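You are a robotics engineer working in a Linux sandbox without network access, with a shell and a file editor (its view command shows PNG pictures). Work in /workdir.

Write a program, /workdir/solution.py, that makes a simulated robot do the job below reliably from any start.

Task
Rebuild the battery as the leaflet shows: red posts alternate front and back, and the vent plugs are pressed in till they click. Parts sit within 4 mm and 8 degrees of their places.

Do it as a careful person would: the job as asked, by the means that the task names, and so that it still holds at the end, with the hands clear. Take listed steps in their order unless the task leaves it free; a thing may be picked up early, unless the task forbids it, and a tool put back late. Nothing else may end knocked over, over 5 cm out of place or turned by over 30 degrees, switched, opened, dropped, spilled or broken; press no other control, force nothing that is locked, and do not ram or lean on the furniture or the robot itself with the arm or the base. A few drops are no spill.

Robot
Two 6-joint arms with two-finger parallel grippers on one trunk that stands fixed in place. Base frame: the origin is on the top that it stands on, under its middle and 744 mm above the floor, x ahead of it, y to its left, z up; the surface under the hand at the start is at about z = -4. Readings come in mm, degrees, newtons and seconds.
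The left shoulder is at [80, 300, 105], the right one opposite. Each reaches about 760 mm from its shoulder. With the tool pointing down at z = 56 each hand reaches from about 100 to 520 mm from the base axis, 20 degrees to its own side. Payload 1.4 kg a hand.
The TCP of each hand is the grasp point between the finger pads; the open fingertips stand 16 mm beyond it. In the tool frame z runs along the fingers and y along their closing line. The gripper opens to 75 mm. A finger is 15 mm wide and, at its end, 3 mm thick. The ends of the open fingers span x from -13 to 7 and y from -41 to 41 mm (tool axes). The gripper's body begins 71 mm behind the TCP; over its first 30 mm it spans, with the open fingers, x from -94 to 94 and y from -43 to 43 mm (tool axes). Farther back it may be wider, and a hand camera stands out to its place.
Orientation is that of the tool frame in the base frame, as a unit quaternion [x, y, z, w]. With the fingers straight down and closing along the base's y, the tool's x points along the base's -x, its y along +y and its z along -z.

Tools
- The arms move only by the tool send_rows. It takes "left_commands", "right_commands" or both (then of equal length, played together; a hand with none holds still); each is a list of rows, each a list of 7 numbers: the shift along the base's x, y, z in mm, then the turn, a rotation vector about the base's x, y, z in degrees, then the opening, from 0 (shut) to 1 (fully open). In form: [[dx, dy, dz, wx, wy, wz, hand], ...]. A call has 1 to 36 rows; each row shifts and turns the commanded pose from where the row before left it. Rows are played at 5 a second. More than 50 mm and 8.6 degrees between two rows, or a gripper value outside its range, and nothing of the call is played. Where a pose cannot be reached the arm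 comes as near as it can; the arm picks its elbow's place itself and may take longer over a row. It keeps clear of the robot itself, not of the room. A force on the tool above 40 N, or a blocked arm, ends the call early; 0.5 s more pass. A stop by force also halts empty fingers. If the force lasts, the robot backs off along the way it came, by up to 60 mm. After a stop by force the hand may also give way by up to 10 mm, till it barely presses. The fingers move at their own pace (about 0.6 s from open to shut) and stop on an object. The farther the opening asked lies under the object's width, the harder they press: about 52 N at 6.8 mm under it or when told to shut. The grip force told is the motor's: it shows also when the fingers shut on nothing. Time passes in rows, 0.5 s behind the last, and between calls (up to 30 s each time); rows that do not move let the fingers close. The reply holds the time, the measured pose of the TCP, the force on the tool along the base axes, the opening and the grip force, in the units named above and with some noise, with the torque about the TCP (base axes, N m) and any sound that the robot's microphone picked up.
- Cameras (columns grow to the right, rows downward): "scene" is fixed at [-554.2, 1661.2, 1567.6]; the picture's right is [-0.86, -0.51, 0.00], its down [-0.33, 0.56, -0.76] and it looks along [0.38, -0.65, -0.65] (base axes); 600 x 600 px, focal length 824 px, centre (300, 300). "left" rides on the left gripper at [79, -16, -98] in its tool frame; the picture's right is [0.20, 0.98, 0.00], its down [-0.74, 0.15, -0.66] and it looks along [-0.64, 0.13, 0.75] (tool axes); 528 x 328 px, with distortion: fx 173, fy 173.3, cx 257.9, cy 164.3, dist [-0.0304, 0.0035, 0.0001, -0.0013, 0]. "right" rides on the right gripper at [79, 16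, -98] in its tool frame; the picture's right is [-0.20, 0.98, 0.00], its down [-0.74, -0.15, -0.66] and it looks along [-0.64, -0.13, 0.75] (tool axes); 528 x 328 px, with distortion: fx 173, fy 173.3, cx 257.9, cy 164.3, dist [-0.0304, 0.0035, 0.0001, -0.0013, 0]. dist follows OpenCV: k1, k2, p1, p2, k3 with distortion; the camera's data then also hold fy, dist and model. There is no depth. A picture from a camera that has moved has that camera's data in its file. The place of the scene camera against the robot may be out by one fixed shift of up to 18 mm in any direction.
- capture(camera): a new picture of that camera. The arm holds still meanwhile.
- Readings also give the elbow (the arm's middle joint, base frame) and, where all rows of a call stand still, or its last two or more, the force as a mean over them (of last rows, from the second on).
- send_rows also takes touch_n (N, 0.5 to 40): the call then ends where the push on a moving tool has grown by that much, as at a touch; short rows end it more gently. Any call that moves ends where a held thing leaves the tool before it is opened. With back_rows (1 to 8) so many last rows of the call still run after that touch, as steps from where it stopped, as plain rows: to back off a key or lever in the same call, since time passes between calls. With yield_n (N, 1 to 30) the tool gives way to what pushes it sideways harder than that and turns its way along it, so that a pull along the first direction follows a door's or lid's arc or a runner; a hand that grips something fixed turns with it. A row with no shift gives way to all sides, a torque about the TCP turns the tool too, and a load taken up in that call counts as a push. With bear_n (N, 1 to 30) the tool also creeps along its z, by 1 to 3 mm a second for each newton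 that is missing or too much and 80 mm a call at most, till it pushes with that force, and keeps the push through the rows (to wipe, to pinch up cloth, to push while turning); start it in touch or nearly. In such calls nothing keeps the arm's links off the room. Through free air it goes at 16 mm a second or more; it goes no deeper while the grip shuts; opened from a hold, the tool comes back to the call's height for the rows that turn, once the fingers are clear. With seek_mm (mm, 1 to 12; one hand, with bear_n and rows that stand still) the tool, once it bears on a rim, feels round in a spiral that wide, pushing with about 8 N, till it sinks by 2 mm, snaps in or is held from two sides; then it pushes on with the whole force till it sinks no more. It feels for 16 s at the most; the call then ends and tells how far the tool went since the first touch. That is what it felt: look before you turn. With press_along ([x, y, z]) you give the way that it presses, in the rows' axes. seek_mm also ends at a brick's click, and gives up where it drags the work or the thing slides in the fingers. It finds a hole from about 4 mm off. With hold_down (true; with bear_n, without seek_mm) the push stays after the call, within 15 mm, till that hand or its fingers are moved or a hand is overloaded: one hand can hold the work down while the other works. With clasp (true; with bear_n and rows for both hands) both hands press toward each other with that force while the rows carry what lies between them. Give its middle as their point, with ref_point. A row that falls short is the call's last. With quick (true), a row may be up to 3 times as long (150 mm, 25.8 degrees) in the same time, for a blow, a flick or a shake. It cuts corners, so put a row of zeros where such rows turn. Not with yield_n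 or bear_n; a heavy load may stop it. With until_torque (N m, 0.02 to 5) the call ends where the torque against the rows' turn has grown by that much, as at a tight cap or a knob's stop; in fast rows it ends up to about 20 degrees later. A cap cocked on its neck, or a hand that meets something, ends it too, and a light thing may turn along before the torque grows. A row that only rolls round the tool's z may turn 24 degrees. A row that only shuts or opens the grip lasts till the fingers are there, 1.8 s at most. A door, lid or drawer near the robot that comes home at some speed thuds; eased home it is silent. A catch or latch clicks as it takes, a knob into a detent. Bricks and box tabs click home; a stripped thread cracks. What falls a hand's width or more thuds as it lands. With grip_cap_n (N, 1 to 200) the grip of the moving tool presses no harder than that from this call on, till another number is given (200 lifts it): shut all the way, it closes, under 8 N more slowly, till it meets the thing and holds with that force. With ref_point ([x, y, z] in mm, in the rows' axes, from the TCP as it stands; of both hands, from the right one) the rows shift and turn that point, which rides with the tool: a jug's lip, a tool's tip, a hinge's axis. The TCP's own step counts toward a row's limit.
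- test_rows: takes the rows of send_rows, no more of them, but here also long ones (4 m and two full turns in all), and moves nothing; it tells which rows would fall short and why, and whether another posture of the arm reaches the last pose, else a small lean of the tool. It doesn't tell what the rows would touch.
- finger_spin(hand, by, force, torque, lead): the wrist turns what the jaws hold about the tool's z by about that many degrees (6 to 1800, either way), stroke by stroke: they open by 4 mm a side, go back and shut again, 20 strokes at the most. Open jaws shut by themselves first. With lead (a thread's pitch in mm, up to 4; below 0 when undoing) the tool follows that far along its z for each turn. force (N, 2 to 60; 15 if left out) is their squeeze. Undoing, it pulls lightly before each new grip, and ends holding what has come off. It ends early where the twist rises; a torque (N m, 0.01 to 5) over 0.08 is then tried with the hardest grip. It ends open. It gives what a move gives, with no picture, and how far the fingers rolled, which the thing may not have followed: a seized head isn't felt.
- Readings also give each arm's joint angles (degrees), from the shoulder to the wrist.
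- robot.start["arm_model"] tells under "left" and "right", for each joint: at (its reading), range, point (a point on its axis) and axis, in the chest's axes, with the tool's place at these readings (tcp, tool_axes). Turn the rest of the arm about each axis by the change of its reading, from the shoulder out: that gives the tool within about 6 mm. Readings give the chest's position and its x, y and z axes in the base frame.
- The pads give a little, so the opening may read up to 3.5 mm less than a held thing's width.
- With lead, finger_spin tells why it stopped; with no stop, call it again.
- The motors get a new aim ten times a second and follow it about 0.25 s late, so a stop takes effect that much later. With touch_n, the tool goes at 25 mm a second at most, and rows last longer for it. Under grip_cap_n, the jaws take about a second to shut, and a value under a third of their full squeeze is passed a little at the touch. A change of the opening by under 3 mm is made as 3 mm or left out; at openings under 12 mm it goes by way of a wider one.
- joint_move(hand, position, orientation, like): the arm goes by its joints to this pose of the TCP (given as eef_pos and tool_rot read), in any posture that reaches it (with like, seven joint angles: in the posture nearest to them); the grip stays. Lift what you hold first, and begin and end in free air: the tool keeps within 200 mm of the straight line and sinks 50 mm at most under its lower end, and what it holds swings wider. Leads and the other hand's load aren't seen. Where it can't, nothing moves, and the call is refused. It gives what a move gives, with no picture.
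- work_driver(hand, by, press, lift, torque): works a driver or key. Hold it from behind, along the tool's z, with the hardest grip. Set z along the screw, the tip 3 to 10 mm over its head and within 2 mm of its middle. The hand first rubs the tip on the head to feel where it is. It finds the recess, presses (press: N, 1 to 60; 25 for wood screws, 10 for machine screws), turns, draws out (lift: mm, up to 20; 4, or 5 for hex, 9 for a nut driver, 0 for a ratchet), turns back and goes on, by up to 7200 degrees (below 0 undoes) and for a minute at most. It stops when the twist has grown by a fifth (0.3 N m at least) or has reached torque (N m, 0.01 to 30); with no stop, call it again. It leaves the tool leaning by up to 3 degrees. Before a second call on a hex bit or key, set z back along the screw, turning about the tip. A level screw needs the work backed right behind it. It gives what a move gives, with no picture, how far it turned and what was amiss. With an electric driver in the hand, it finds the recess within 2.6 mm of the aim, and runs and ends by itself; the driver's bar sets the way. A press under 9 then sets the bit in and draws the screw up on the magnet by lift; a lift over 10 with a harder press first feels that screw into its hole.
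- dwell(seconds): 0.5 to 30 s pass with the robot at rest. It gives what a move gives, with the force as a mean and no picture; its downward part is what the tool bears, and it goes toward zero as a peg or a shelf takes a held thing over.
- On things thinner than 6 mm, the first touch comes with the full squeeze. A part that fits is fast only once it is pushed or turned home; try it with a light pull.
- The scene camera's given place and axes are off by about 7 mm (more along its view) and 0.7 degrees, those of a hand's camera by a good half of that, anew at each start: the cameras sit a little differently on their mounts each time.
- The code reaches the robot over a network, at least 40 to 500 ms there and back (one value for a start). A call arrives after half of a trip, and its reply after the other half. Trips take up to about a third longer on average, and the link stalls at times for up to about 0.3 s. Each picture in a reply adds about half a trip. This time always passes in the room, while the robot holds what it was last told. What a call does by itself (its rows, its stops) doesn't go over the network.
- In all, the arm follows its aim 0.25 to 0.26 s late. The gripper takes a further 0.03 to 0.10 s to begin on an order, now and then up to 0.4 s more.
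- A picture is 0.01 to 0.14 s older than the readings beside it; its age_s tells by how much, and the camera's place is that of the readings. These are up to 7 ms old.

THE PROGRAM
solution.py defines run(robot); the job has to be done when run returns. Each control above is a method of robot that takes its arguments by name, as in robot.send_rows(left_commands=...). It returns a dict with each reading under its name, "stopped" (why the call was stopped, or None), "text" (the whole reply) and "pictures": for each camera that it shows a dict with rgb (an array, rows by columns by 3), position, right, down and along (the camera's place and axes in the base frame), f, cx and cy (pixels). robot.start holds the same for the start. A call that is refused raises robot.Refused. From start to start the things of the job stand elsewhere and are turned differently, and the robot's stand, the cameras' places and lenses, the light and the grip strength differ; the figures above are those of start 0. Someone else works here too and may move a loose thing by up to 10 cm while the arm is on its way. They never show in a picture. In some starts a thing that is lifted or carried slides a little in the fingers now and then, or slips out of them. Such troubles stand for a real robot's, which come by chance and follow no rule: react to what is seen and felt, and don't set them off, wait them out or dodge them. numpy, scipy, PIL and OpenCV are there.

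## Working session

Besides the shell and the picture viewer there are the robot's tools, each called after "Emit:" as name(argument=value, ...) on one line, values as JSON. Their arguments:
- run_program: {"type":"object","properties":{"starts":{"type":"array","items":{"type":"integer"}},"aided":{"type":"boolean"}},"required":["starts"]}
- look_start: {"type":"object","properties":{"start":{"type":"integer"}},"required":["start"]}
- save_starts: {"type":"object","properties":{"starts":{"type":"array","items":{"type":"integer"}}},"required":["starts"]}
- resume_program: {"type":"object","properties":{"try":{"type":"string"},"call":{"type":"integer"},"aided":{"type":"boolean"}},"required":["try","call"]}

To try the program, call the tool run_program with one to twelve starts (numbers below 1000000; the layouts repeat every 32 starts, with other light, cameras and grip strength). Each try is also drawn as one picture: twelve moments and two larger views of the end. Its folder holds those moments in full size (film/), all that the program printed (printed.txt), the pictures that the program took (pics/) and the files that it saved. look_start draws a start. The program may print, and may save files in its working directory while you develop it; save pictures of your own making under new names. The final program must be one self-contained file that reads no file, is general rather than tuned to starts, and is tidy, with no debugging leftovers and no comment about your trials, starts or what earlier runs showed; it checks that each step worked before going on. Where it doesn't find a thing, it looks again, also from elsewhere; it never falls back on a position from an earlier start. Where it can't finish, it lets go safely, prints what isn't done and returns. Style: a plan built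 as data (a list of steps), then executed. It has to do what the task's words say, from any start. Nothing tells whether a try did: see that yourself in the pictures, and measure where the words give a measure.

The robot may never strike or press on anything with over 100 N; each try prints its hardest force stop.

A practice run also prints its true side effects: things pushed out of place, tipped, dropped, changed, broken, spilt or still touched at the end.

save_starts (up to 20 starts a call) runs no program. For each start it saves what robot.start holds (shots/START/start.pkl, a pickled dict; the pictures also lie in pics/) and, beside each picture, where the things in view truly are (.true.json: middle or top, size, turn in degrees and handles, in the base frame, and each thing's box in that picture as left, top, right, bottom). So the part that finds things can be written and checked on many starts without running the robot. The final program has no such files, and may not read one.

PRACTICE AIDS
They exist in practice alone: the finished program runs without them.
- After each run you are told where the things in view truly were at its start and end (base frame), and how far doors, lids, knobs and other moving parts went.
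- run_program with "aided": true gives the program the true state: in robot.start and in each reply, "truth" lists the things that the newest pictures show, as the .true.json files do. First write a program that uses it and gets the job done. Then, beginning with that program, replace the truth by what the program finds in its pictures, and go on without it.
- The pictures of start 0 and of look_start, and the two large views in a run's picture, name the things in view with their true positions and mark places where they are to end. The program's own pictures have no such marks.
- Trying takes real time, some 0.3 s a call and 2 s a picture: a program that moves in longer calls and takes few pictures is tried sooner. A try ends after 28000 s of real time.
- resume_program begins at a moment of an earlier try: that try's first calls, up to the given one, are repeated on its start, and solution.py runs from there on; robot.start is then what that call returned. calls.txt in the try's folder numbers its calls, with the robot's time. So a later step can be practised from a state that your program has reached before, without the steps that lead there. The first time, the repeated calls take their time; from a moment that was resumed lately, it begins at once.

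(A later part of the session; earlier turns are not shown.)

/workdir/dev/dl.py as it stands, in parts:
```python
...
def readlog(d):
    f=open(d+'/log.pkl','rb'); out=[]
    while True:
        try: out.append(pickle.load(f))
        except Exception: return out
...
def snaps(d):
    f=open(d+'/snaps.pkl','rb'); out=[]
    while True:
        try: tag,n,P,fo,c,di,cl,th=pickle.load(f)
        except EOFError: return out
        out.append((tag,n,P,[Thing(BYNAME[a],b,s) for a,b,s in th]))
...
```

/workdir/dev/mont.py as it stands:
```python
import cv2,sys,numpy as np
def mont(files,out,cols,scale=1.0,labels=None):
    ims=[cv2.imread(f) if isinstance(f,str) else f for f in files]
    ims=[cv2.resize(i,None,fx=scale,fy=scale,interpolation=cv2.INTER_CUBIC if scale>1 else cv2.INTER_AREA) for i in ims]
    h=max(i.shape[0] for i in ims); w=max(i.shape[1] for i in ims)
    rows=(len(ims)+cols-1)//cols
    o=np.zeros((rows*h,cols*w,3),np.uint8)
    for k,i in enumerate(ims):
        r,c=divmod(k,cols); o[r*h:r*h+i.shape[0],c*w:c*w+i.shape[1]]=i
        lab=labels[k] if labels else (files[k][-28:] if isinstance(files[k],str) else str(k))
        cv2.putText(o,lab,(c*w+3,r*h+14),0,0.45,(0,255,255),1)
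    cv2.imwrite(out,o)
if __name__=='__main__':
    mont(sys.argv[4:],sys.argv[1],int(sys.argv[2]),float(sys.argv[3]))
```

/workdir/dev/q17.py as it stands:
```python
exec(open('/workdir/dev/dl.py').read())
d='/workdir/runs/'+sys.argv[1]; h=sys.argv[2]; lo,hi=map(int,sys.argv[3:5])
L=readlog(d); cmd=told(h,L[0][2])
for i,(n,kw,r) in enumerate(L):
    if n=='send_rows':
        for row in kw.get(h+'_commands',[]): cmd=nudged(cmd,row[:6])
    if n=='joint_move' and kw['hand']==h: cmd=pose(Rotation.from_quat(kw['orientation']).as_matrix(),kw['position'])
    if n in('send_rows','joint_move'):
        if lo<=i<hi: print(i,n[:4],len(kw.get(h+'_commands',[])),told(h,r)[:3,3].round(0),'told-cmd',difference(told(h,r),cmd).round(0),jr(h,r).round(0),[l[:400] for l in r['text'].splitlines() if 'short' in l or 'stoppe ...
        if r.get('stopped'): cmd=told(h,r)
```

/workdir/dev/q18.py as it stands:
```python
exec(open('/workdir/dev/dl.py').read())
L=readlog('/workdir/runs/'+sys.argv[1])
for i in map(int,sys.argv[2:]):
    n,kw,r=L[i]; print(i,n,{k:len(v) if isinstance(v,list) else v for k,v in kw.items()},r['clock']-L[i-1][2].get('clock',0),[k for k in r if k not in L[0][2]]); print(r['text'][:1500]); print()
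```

View /workdir/view/a.png

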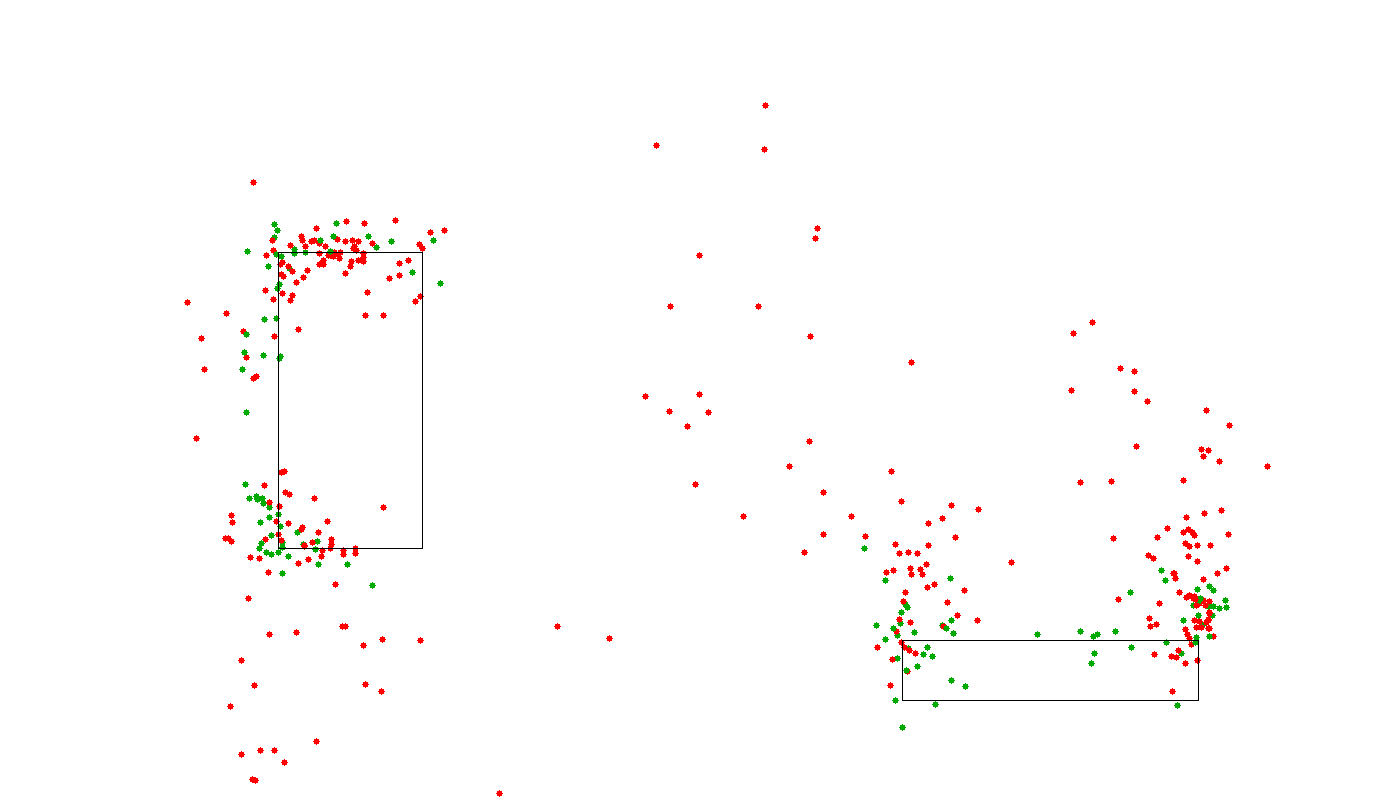

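```bash
cd /workdir/dev; cat q12.py sn.py | head -30; python q12.py 015_start5 left 110 115; python q12.py 015_start5 left 153 161;  python q12.py 015_start5 left 196 201; python - <<'E'
exec(open('/workdir/dev/dl.py').read())
print([(i,s[0],s[1]) for i,s in enumerate(snaps('/workdir/runs/015_start5')) if 22<s[1]<56])
E
```

```text
from dl import *
d=glob.glob('/workdir/runs/'+sys.argv[1])[0]; L=readlog(d); h=sys.argv[2]
Ps,err,G=pickle.load(open(DS[int(d.split('start')[1])]+'/cal.pkl','rb')); c=Calibration(h,L[0][2]); c.errors=err[h]
for k in range(int(sys.argv[3]),int(sys.argv[4])+1):
    n,kw,r=L[k]
    if n=='capture': continue
    T=G@c.true_tool(inverse(h,told(h,r))); ts=[t for t in r['truth'] if 'pack' in t['name']]; t=min(ts,key=lambda t:norm(t['centre']-T[:3,3]))
    P=pose(turn(2,t['yaw']+180),t['centre']); R=inv(P)@T
    print(k,r['clock'],r[h+'_grip_width'],r[h+'_grip_force'],t['centre'],t['yaw'],t['tilt'],'tcp in pack',R[:3,3].round(1),'z',R[:3,2].round(2),'x',R[:3,0].round(2))
from dl import *
d=glob.glob('/workdir/runs/'+sys.argv[1])[0]; lo,hi=int(sys.argv[2]),int(sys.argv[3]); full=len(sys.argv)>4
f=open(d+'/snaps.pkl','rb'); ims=[];lab=[]
fs=sorted(glob.glob(d+'/pics/*.png'),key=lambda f:int(f.split('/')[-1].split('_')[0])); fs=[f for f in fs if '/000_' not in f]
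while True:
    try: tag,n,P,fo,c,di,cl,th=pickle.load(f)
    except EOFError: break
    if not lo<=n<=hi: continue
    v=View.__new__(View); v.pose,v.focal,v.centre,v.distortion=P,fo,c,di; v.rgb=cv2.imread(fs[n-1])[...,::-1].copy(); v.clear=np.unpackbits(cl).reshape(328,528)
    T=[Thing(BYNAME[a],b,s) for a,b,s in th]
    ims.append(overlay(v,T,600,False) if full else overlay(v,T,300,pad=22)); lab.append('%d %s '%(n,tag)+' '.join('%.2f'%t.score for t in T[:2]))
mont(ims,'/workdir/view/a.png',3 if full else 6,1,lab)
110 227.0 72.2 0.2 [426.0, 290.0, 4.0] 9.0 90 tcp in pack [-36.8  -1.3   3.8] z [-0.5   0.   -0.87] x [ 0.87 -0.   -0.5 ]
111 229.3 58.7 30.9 [426.0, 291.0, 4.0] -146.0 90 tcp in pack [ 33.6 -15.1   3.8] z [ 0.45 -0.22 -0.87] x [-0.79  0.37 -0.5 ]
112 234.9 58.6 29.6 [458.0, 294.0, 71.0] -166.0 27 tcp in pack [13.5 -0.4 46.1] z [ 0.51 -0.05 -0.86] x [-0.86  0.08 -0.51]
113 238.5 10.2 0.0 [473.0, 146.0, 4.0] 101.0 90 tcp in pack [-58.  -56.9 132.8] z [ 0.05  0.09 -0.99] x [ 0.29 -0.96 -0.07]
114 239.9 9.9 0.1 [473.0, 146.0, 4.0] 101.0 90 tcp in pack [-58.1 -57.5 131.5] z [ 0.05  0.09 -1.  ] x [ 0.29 -0.96 -0.07]
115 241.3 9.9 0.0 [267.0, 152.0, 53.0] -79.0 0 tcp in pack [  13.8 -143.5  119.7] z [-0.06 -0.1  -0.99] x [-0.29  0.95 -0.08]
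153 328.0 21.0 0.1 [473.0, 146.0, 4.0] 101.0 90 tcp in pack [ 40.  -21.6   6.8] z [ 0.26  0.02 -0.97] x [-0.96 -0.09 -0.26]
154 329.8 8.6 36.6 [473.0, 146.0, 4.0] 81.0 90 tcp in pack [45.2 -6.4  6.9] z [ 0.24  0.11 -0.97] x [-0.88 -0.41 -0.26]
155 335.2 8.6 37.0 [482.0, 128.0, 85.0] -97.0 50 tcp in pack [-30.7  13.3  42.5] z [-0.25 -0.13 -0.96] x [ 0.88  0.37 -0.28]
156 337.1 8.6 30.4 [392.0, 167.0, 59.0] -105.0 13 tcp in pack [-3.9 19.4 60.7] z [ 0.    0.01 -1.  ] x [0.71 0.7  0.01]
157 339.5 8.6 30.1 [392.0, 167.0, 62.0] -105.0 13 tcp in pack [-4.  20.3 59.7] z [ 0.    0.01 -1.  ] x [0.7  0.71 0.01]
159 342.0 16.6 0.0 [267.0, 152.0, 53.0] -79.0 0 tcp in pack [  -4.2 -104.9   68.4] z [ 0.    0.01 -1.  ] x [0.94 0.33 0.01]
160 343.4 16.6 0.0 [267.0, 152.0, 53.0] -79.0 0 tcp in pack [  -3.8 -104.   106.7] z [-0.01 -0.01 -1.  ] x [ 0.94  0.33 -0.01]
161 348.8 16.6 0.1 [267.0, 152.0, 53.0] -79.0 0 tcp in pack [439.   46.5 167.7] z [ 0.27 -0.11 -0.96] x [-0.86  0.42 -0.29]
196 422.6 72.0 0.3 [386.0, 228.0, 4.0] 79.0 90 tcp in pack [-38.7  -0.2  10.1] z [ 0. -0. -1.] x [ 1. -0.  0.]
197 424.4 58.6 30.5 [385.0, 228.0, 4.0] -75.0 90 tcp in pack [ 35.  -17.5  10. ] z [-0.    0.01 -1.  ] x [-0.9   0.44  0.  ]
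198 430.5 20.2 0.0 [395.0, 260.0, 47.0] -127.0 0 tcp in pack [ 4.3  0.4 77.3] z [ 0.   -0.02 -1.  ] x [-0.9  -0.44  0.01]
199 431.7 20.6 0.0 [395.0, 260.0, 47.0] -127.0 0 tcp in pack [ 5.5  1.1 77.5] z [-0.   -0.02 -1.  ] x [-0.9  -0.44  0.01]
200 433.1 20.6 0.1 [395.0, 260.0, 47.0] -127.0 0 tcp in pack [  4.9   0.6 114.5] z [ 0.01 -0.03 -1.  ] x [-0.9  -0.44  0.01]
201 434.1 20.6 0.0 [395.0, 260.0, 47.0] -127.0 0 tcp in pack [  5.4  -0.3 114.8] z [ 0.01 -0.03 -1.  ] x [-0.9  -0.44  0.01]
[(22, 'look', 23), (23, 'look', 38), (24, 'held', 39), (25, 'held', 39), (26, 'look', 54)]
```

```bash
cd /workdir/dev; python sn.py 015_start5 38 39 full; grep -v settle ../runs/015_start0/trace.txt | grep -B7 -A3 MISHAP | grep -v recheck | cut -c1-150; grep == ../runs/015_start0/trace.txt | cut -c1-120 | head -9
```

```text
21/4 t40 DONE plate pack of cell 1
21/4 t40 == plate pack of cell 2 left [127.7 223.7  55.4] w23 tilt 10>9 4.09 SEAT
23/5 t44  look 0.75 [ 0.5  0.1 -1.7  0.1  0.6 -0.3] T[-1.1  1.1  1.4] t0/0
25/5 t49 TEXT left hand out of reach, approached as far as the arm can: row 5 (row 5: the arm would meet the robot's body; short by 6.0 mm and 3.0 deg
25/5 t49  at grasp [0.8 0.1 4.5 0.2 0.1 0.3]
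26/5 t50 TEXT left hand out of reach, approached as far as the arm can: row 2 (row 2: the arm would meet the robot's body; short by 6.0 mm and 3.0 deg
26/5 t50  at grasp [0.8 0.2 4.5 0.3 0.1 0.3]
26/5 t50 MISHAP the fingers don't get round it
--
292/65 t603  held 0.49 [-1.1  1.4 -0.9 -0.1  2.2  2.4] T[ 1.6 -1.7  3.0] t16/2 14.60
292/65 t603  base 0.79 [ 2.6  0.4 -0.2  0.2  0.1  0.4]
294/65 t609  lowered [1.0 0.0] -1.00 [-0.8  0.4  8.5 -0.3 -0.7  0.9]
296/66 t612  held 0.43 [ 3.0 -1.5  0.2  1.9  0.5  0.5] T[ 5.4 -3.6  4.1] t18/1 14.60
296/66 t612  held 0.45 [ 1.9  1.6 -3.3 -4.0 -2.0 -3.8] T[ 2.7 -4.0  0.2] t18/4 14.60
300/67 t619  held 0.35 [-5.7  0.7  0.3 -1.0 -0.1  1.1] T[2.1 4.7 2.5] t18/0 14.60
300/67 t619  held 0.41 [ -7.2  -1.0   4.2   8.8 -20.9  -1.7] T[3.6 6.5 6.4] t18/22 14.60
300/67 t619 MISHAP it doesn't sit right in the fingers
330/81 t671 == link of cells 4 and 5 left [277.3 182.3 129.0] w45 tilt 9>9 4.63 SEAT
334/82 t688  look 0.44 [ 4.2 -0.6 -0.5  3.0  4.0  3.3] T[ 45.5  23.8 -22.5] t0/7
334/82 t688 MISHAP it is not where it was
--
398/102 t820  lowered [1.0 0.0] -1.00 [ 1.4 -0.9  7.9 -0.7 -0.9  0.1]
400/103 t823  held 0.53 [-0.4  0.3  0.4 -0.5 -0.5 -0.4] T[3.5 1.3 2.0] t3/1 14.80
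400/103 t823  base 0.74 [ 1.2 -0.2 -0.0  0.1  0.3  0.2]
404/103 t834  lowered [-1.0  0.0] -1.00 [ 0.4  1.7 13.9 -0.3 -1.4  0.1]
408/104 t840  held 0.46 [ 0.0 -0.1 -0.3 -0.3 -0.3  0.3] T[ 2.2 -0.3  1.3] t2/0 14.80
408/104 t840  held 0.51 [ -2.4   0.1   2.6 -10.2  -6.1   4.1] T[1.9 1.7 4.5] t2/11 14.80
410/104 t846  put down [-6.0 -9.4  0.0] [ 0.2 -0.6  2.1 -0.7 -0.2 -0.2] T[2.7 0.9 6.2] t9/0
410/104 t846 MISHAP it doesn't go in
--
475/125 t977  base 0.80 [ 1.7  0.6 -0.2 -0.1  0.1  0.5]
479/125 t987  lowered [0.0 0.0] -1.00 [-0.1 -0.6  0.8 -0.3  0.1 -0.1]
482/126 t990  base 0.81 [ 1.3  0.6 -0.6 -0.0  0.3  0.5]
482/126 t990  after 0.73 [-0.3 -0.8 -0.0  0.8 -0.9  0.4] T[ 1.2 -0.8  0.5] t0/0 False
482/126 t990 DONE link of cells 5 and 6
482/126 t990 == vent plug of cell 1 left [301.3  94.1   9.9] w17 tilt 14>14 2.87 SEAT
484/127 t996  look 0.06 [ 0.8 -1.8 -0.3  2.4  0.7 -1.0] T[-1.3  1.3  1.4] t0/2
484/127 t996 MISHAP it is not where it was
1/0 t3 == plate pack of cell 1 left [444.7 278.5  54.9] w23 tilt 9>9 4.09 SEAT
21/4 t40 == plate pack of cell 2 left [127.7 223.7  55.4] w23 tilt 10>9 4.09 SEAT
54/18 t99 == plate pack of cell 2 left [334.0 573.3  54.7] w23 tilt 9>9 4.13 SEAT
75/22 t149 == plate pack of cell 3 left [376.5 445.3  63.3] w23 tilt 10>9 4.10 SEAT
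97/26 t191 == plate pack of cell 4 left [127.1 223.7  55.1] w23 tilt 15>14 12.38 SEAT
119/30 t236 == plate pack of cell 5 left [380.4 507.1  63.6] w23 tilt 10>9 4.09 SEAT
139/34 t276 == plate pack of cell 6 left [601.6 464.3  55.0] w23 tilt 45>44 15.90 SEAT
141/35 t281 == plate pack of cell 6 left [610.2 469.0  55.0] w23 tilt 29>29 6.63 relay
156/37 t317 == plate pack of cell 6 left [450.0 160.0  54.8] w23 tilt 10>9 4.09 SEAT
```

View /workdir/view/a.png

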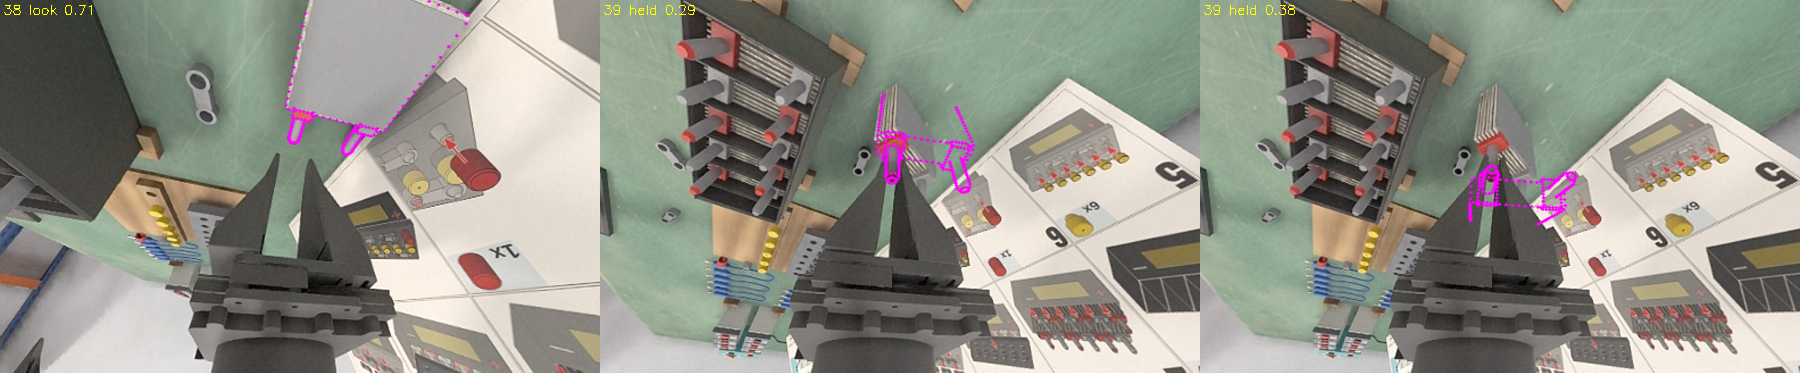

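```bash
cd /workdir/dev; grep -v settle ../runs/015_start0/trace.txt | awk '/== link of cells 4/{f=1} f' | grep -v "base\|recheck" | cut -c1-130 | head -42; python sn.py 015_start0 60 66; cp ../view/a.png ../view/b.png; python sn.py 015_start0 127 127 full; python -c "
import cv2,numpy as np
a=cv2.imread('/workdir/view/a.png');b=cv2.imread('/workdir/view/b.png');b[300:600,300:783]=cv2.resize(a[:,:600],(483,300));cv2.imwrite('/workdir/view/a.png',b)"
```

```text
266/59 t547 == link of cells 4 and 5 left [90.3 16.1  4.5] w16 tilt 10>9 6.53 SEAT
268/60 t554  look 0.74 [ 0.6 -1.3  0.5 -1.4 -1.7 -0.0] T[-0.4  1.3  1.0] t0/2
271/60 t562  at grasp [0.2 1.0 0.9 0.5 0.0 0.0]
272/60 t563  width 14.60 [-0.1  1.0  1.0  0.5  0.0 -0.1] 52.80
275/61 t568  held 0.57 [-0.3 -0.4 -2.2  3.6 -0.4  1.7] T[ 1.7 -0.7 -0.4] t1/3 14.60
277/62 t571  held 0.55 [-0.2 -0.1 -0.2  0.2 -1.3  0.3] T[ 3.3 -0.4 -0.8] t3/0 14.60
281/62 t581  lowered [0.0 0.0] -1.00 [ 1.6 -0.0 14.4 -0.9 -1.8  0.6]
283/63 t584  held 0.51 [-1.0  0.6 -0.3  0.1 -5.2 -1.7] T[0.8 0.1 0.9] t8/5 14.60
285/63 t590  lowered [0.0 1.0] -1.00 [ 0.3 -0.6 10.9 -0.7 -1.2  0.1]
287/64 t592  held 0.52 [ 2.3 -1.8 -0.2  3.2  1.7  3.2] T[ 3.4 -2.9  4.1] t15/3 14.80
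290/64 t601  lowered [ 0.0 -1.0] -1.00 [ 0.5  0.5 17.8 -0.6 -2.0  0.3]
292/65 t603  held 0.49 [-1.1  1.4 -0.9 -0.1  2.2  2.4] T[ 1.6 -1.7  3.0] t16/2 14.60
294/65 t609  lowered [1.0 0.0] -1.00 [-0.8  0.4  8.5 -0.3 -0.7  0.9]
296/66 t612  held 0.43 [ 3.0 -1.5  0.2  1.9  0.5  0.5] T[ 5.4 -3.6  4.1] t18/1 14.60
296/66 t612  held 0.45 [ 1.9  1.6 -3.3 -4.0 -2.0 -3.8] T[ 2.7 -4.0  0.2] t18/4 14.60
300/67 t619  held 0.35 [-5.7  0.7  0.3 -1.0 -0.1  1.1] T[2.1 4.7 2.5] t18/0 14.60
300/67 t619  held 0.41 [ -7.2  -1.0   4.2   8.8 -20.9  -1.7] T[3.6 6.5 6.4] t18/22 14.60
300/67 t619 MISHAP it doesn't sit right in the fingers
330/81 t671 == link of cells 4 and 5 left [277.3 182.3 129.0] w45 tilt 9>9 4.63 SEAT
334/82 t688  look 0.44 [ 4.2 -0.6 -0.5  3.0  4.0  3.3] T[ 45.5  23.8 -22.5] t0/7
334/82 t688 MISHAP it is not where it was
365/96 t738   found link [92.9 13.7  5.7] 6.59 0.71 T[-0.3 -0.7  0.3] t0/6
365/96 t738 == link of cells 4 and 5 left [92.9 13.7  5.7] w16 tilt 0>0 5.66 SEAT
369/97 t758  look 0.75 [ 1.0 -1.6  0.0 -1.2 -0.8 -0.6] T[-1.3  0.9  0.2] t0/1
372/97 t766  at grasp [-0.8 -1.1  1.4  0.2 -0.0  0.5]
373/97 t768  at grasp [ 0.1  0.8 -0.6  0.2 -0.0 -0.1]
374/97 t769  width 14.80 [-0.2  0.8 -0.7  0.3  0.1 -0.1] 52.40
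377/98 t774  held 0.55 [ 1.5 -1.4 -3.3  4.3  1.1  6.3] T[ 3.1 -1.8 -2.4] t1/3 14.80
379/99 t777  held 0.50 [-0.9 -0.1  0.9 -0.8 -2.3  2.2] T[ 4.3 -0.0 -1.1] t4/1 14.80
383/99 t788  lowered [0.0 0.0] -1.00 [ 0.7 -0.3  8.8 -0.5 -1.1  0.0]
385/100 t790  held 0.49 [-0.6  0.3  1.0 -0.8 -2.4  0.0] T[ 3.4 -0.4  1.1] t6/2 14.80
389/100 t801  lowered [0.0 1.0] -1.00 [ 0.9 -1.3  7.7 -0.9 -1.0  0.0]
391/101 t803  held 0.55 [-1.3  0.4 -0.1  0.2 -4.4 -2.5] T[3.0 0.6 2.1] t6/4 14.80
393/101 t809  lowered [ 0.0 -1.0] -1.00 [ 2.2 -1.4  8.1 -0.8 -1.5 -0.0]
395/102 t812  held 0.54 [-0.3  0.1  0.2 -0.3 -0.9 -0.2] T[3.5 0.7 1.8] t3/1 14.80
398/102 t820  lowered [1.0 0.0] -1.00 [ 1.4 -0.9  7.9 -0.7 -0.9  0.1]
400/103 t823  held 0.53 [-0.4  0.3  0.4 -0.5 -0.5 -0.4] T[3.5 1.3 2.0] t3/1 14.80
404/103 t834  lowered [-1.0  0.0] -1.00 [ 0.4  1.7 13.9 -0.3 -1.4  0.1]
408/104 t840  held 0.46 [ 0.0 -0.1 -0.3 -0.3 -0.3  0.3] T[ 2.2 -0.3  1.3] t2/0 14.80
408/104 t840  held 0.51 [ -2.4   0.1   2.6 -10.2  -6.1   4.1] T[1.9 1.7 4.5] t2/11 14.80
410/104 t846  put down [-6.0 -9.4  0.0] [ 0.2 -0.6  2.1 -0.7 -0.2 -0.2] T[2.7 0.9 6.2] t9/0
410/104 t846 MISHAP it doesn't go in
```

View /workdir/view/a.png

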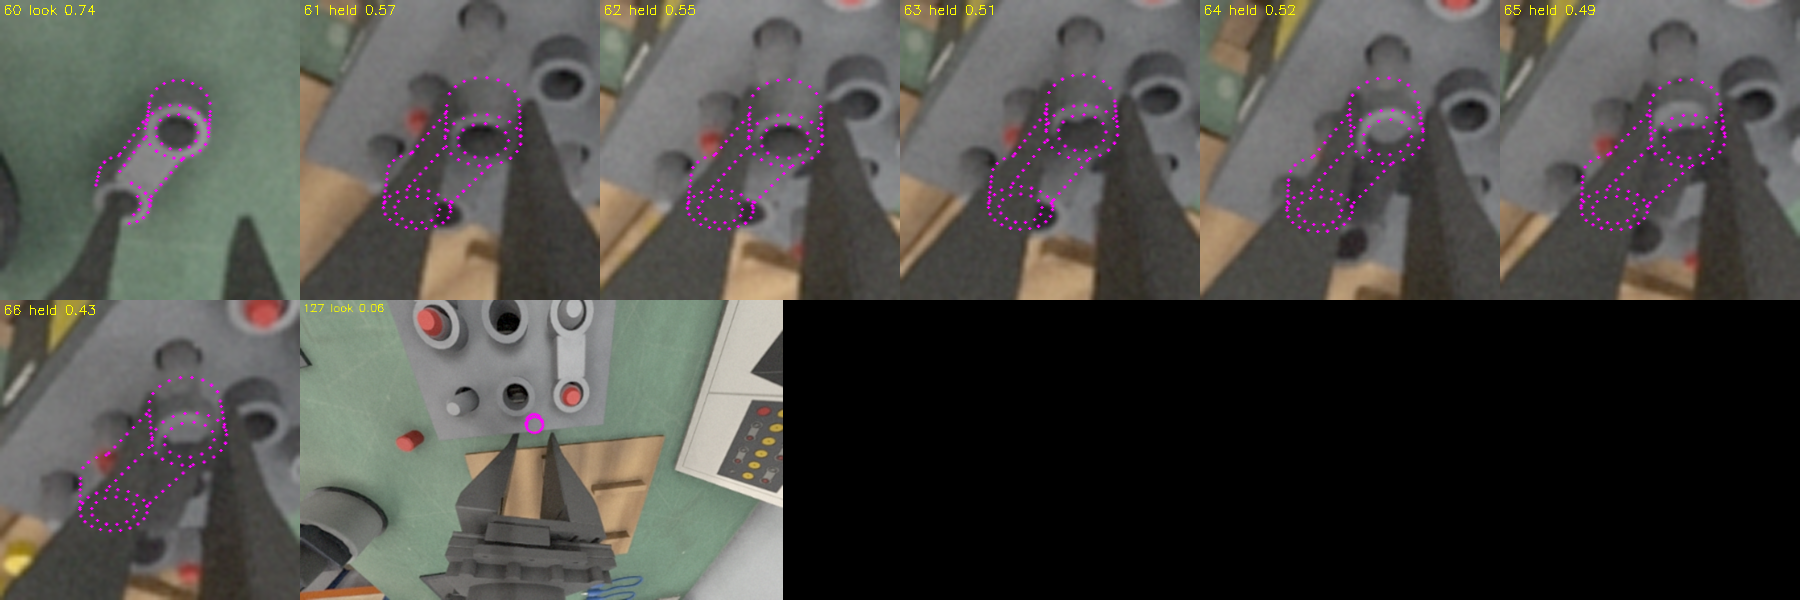

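```bash
cd /workdir/dev; grep -v settle ../runs/015_start5/trace.txt | awk '/^375/{f=1} f' | grep -v "base\|recheck" | cut -c1-130 | head -5; python - <<'E'
exec(open('/workdir/dev/dl.py').read())
L=readlog('/workdir/runs/015_start5')
for k in (249,266,269,270,274,375,376,379):
    print(k,[(t['name'][-3:],t['centre'],t['yaw'],t['tilt']) for t in sorted(L[k][2]['truth'],key=lambda t:t['centre'][1]) if 'pack' in t['name'] or 'lid' in t['name']].__repr__().replace('.0','').replace("'",""))
E
python sn.py 015_start5 72 76 full
```

```text
375/99 t816  lowered [ 0.0 -1.0] 16.00 [ 1.6  2.4 -0.8  0.2 -0.1  0.0]
376/99 t819  lowered [ 0.0 -1.0] -1.00 [ 0.6  2.2  2.3  0.3 -0.1 -0.1]
379/100 t822  after 0.79 [-0.5  0.4 -0.3  0.0  0.0  0.2] T[-0.3 -0.3 -0.0] t0/0 False
379/100 t822 DONE lid
379/100 t822 == link of cells 1 and 2 left [383.0  85.2   4.7] w16 tilt 0>0 4.49 SEAT
249 [(lid, [456, -170, 18], -79, 0), (ack, [295, 9, 53], 101, 0), (ack, [289, 38, 53], -80, 0), (ack, [283, 66, 53], 101, 0), (ack, [277, 94, 53], -79, 0), (ack, [271, 122, 53], 101, 0), (ack, [267, 152, 53], -79, 0)]
266 [(ack, [295, 9, 53], 101, 0), (ack, [289, 38, 53], -80, 0), (ack, [283, 66, 53], 101, 0), (lid, [283, 86, 124], -79, 0), (ack, [277, 94, 53], -79, 0), (ack, [271, 122, 53], 101, 0), (ack, [267, 152, 53], -79, 0)]
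269 [(ack, [295, 9, 53], 101, 0), (ack, [289, 38, 53], -80, 0), (ack, [283, 66, 53], 101, 0), (lid, [282, 86, 127], -79, 0), (ack, [277, 94, 53], -79, 0), (ack, [271, 122, 53], 101, 0), (ack, [267, 152, 53], -79, 0)]
270 [(ack, [295, 9, 53], 101, 0), (ack, [289, 38, 53], -80, 0), (ack, [283, 66, 53], 101, 0), (lid, [281, 85, 115], -79, 0), (ack, [277, 94, 53], -79, 0), (ack, [271, 122, 53], 101, 0), (ack, [267, 152, 53], -79, 0)]
274 [(ack, [295, 9, 53], 101, 0), (ack, [289, 38, 53], -80, 0), (ack, [283, 66, 53], 101, 0), (lid, [282, 86, 128], -79, 0), (ack, [277, 94, 53], -79, 0), (ack, [271, 122, 53], 101, 0), (ack, [267, 152, 53], -79, 0)]
375 [(ack, [295, 9, 53], 101, 0), (ack, [289, 38, 53], -80, 0), (ack, [283, 66, 53], 101, 0), (lid, [281, 81, 104], -78, 0), (ack, [277, 94, 53], -79, 0), (ack, [271, 122, 53], 101, 0), (ack, [267, 152, 53], -79, 0)]
376 [(ack, [295, 9, 53], 101, 0), (ack, [289, 38, 53], -80, 0), (ack, [283, 66, 53], 101, 0), (lid, [280, 80, 90], -79, 0), (ack, [277, 94, 53], -79, 0), (ack, [271, 122, 53], 101, 0), (ack, [267, 152, 53], -79, 0)]
379 [(ack, [295, 9, 53], 101, 0), (ack, [289, 38, 53], -80, 0), (ack, [283, 66, 53], 101, 0), (lid, [280, 80, 90], -79, 0), (ack, [277, 94, 53], -79, 0), (ack, [271, 122, 53], 101, 0), (ack, [267, 152, 53], -79, 0)]
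```

View /workdir/view/a.png

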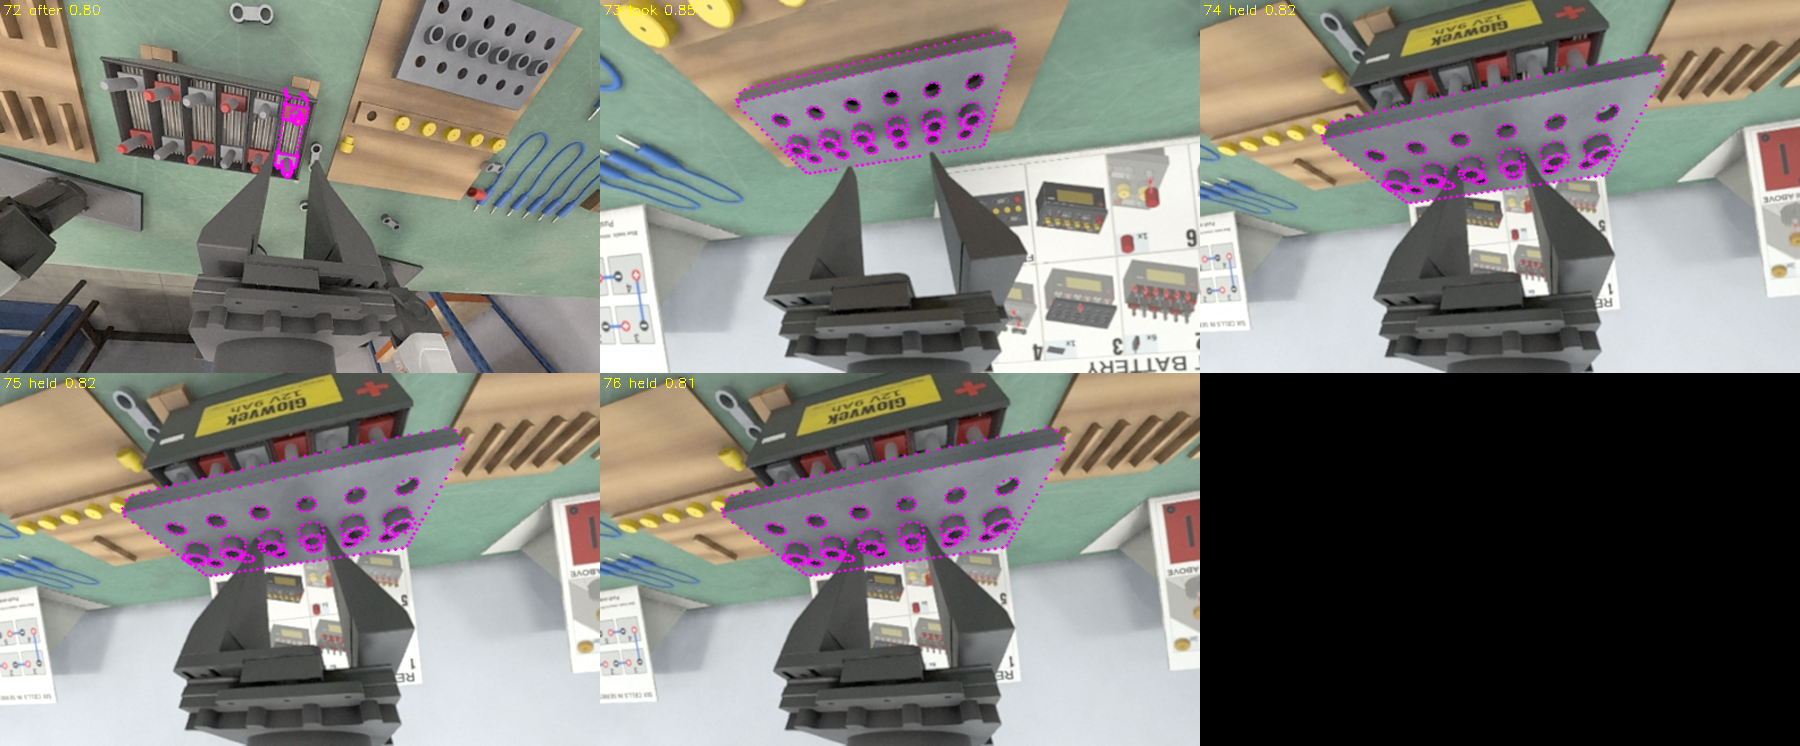

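```bash
cd /workdir/dev; grep -E "^(26[2-9]|27[0-4])/" ../runs/015_start5/trace.txt | grep settle| cut -c1-130;  python q17.py 015_start5 right 261 271; python q18.py 015_start5 269 | grep -E "right_(wrist|elbow)|left_eef"
```

```text
263/74 t574    settle [-5.0 -4.4  4.9  0.8 -1.2 -0.1] [ 0.5 -3.5  4.7 -2.4 -0.8 -0.5]
264/74 t576    settle [-3.4 -3.6  0.4  0.1 -0.3 -0.1] [ 0.3 -1.9  3.0 -1.3 -0.3 -0.3]
265/74 t579    settle [-2.7 -5.0 -0.1 -0.2  0.0  0.2] [ 0.0 -1.8  2.9 -1.1 -0.0  0.2]
267/75 t582    settle [-3.4 -3.8 -1.9 -0.2  0.0  0.2] [ 0.2 -1.6  3.1 -1.3 -0.1  0.0]
268/75 t584    settle [-3.4 -4.3 -4.1 -0.3  0.3  0.2] [ 0.1 -1.6  3.6 -1.5  0.2  0.1]
269/75 t586    settle [-2.1 -4.9 -5.4 -0.5  0.2 -0.1] [-0.0 -1.6  3.8 -1.7 -0.1 -0.0]
271/75 t592    settle [-0.9 -5.3 -4.6 -0.3  0.1 -0.2] [-0.2 -1.7  3.9 -1.8 -0.1  0.0]
272/75 t594    settle [-2.9 -4.6 -3.2 -0.3  0.1  0.1] [ 0.0 -1.8  3.6 -1.6 -0.0  0.0]
273/75 t597    settle [-2.4 -4.7 -3.3 -0.2  0.0 -0.1] [ 0.0 -1.8  3.8 -1.7 -0.1 -0.0]
261 send 13 [283.  75. 156.] told-cmd [-2. -0.  2.  0.  0.  0.] [ 60.  39.  44.  86. -14. -45.] 
263 send 8 [285.  75. 140.] told-cmd [-1. -1. -7. -1.  1.  0.] [ 60.  39.  48.  84. -14. -45.] 
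264 send 8 [283.  75. 145.] told-cmd [-1. -2. -8. -1.  1.  0.] [ 61.  37.  49.  82. -14. -45.] 
265 send 8 [283.  76. 145.] told-cmd [-1. -1. -8. -1.  1. -0.] [ 61.  37.  50.  82. -15. -46.] 
267 send 8 [283.  75. 144.] told-cmd [-1. -2. -6. -1.  1. -0.] [ 61.  37.  50.  82. -15. -46.] 
268 send 8 [283.  76. 146.] told-cmd [ 0. -2. -4. -1.  1. -0.] [ 61.  37.  50.  82. -15. -46.] 
269 send 8 [282.  76. 148.] told-cmd [-1. -2. -3. -0.  1. -0.] [ 61.  37.  50.  82. -15. -46.] 
270 send 11 [281.  75. 135.] told-cmd [-2. -3.  1. -0.  0.  0.] [ 61.  35.  56.  78. -15. -46.] 
left_eef_pos: [135.7, 585.1, 227.9]
right_wrist_force: [0.8, 3.5, 0.6]
right_wrist_torque: [-0.05, 0.03, -0.05]
right_elbow: [146.1, -143.9, 315.9]
```

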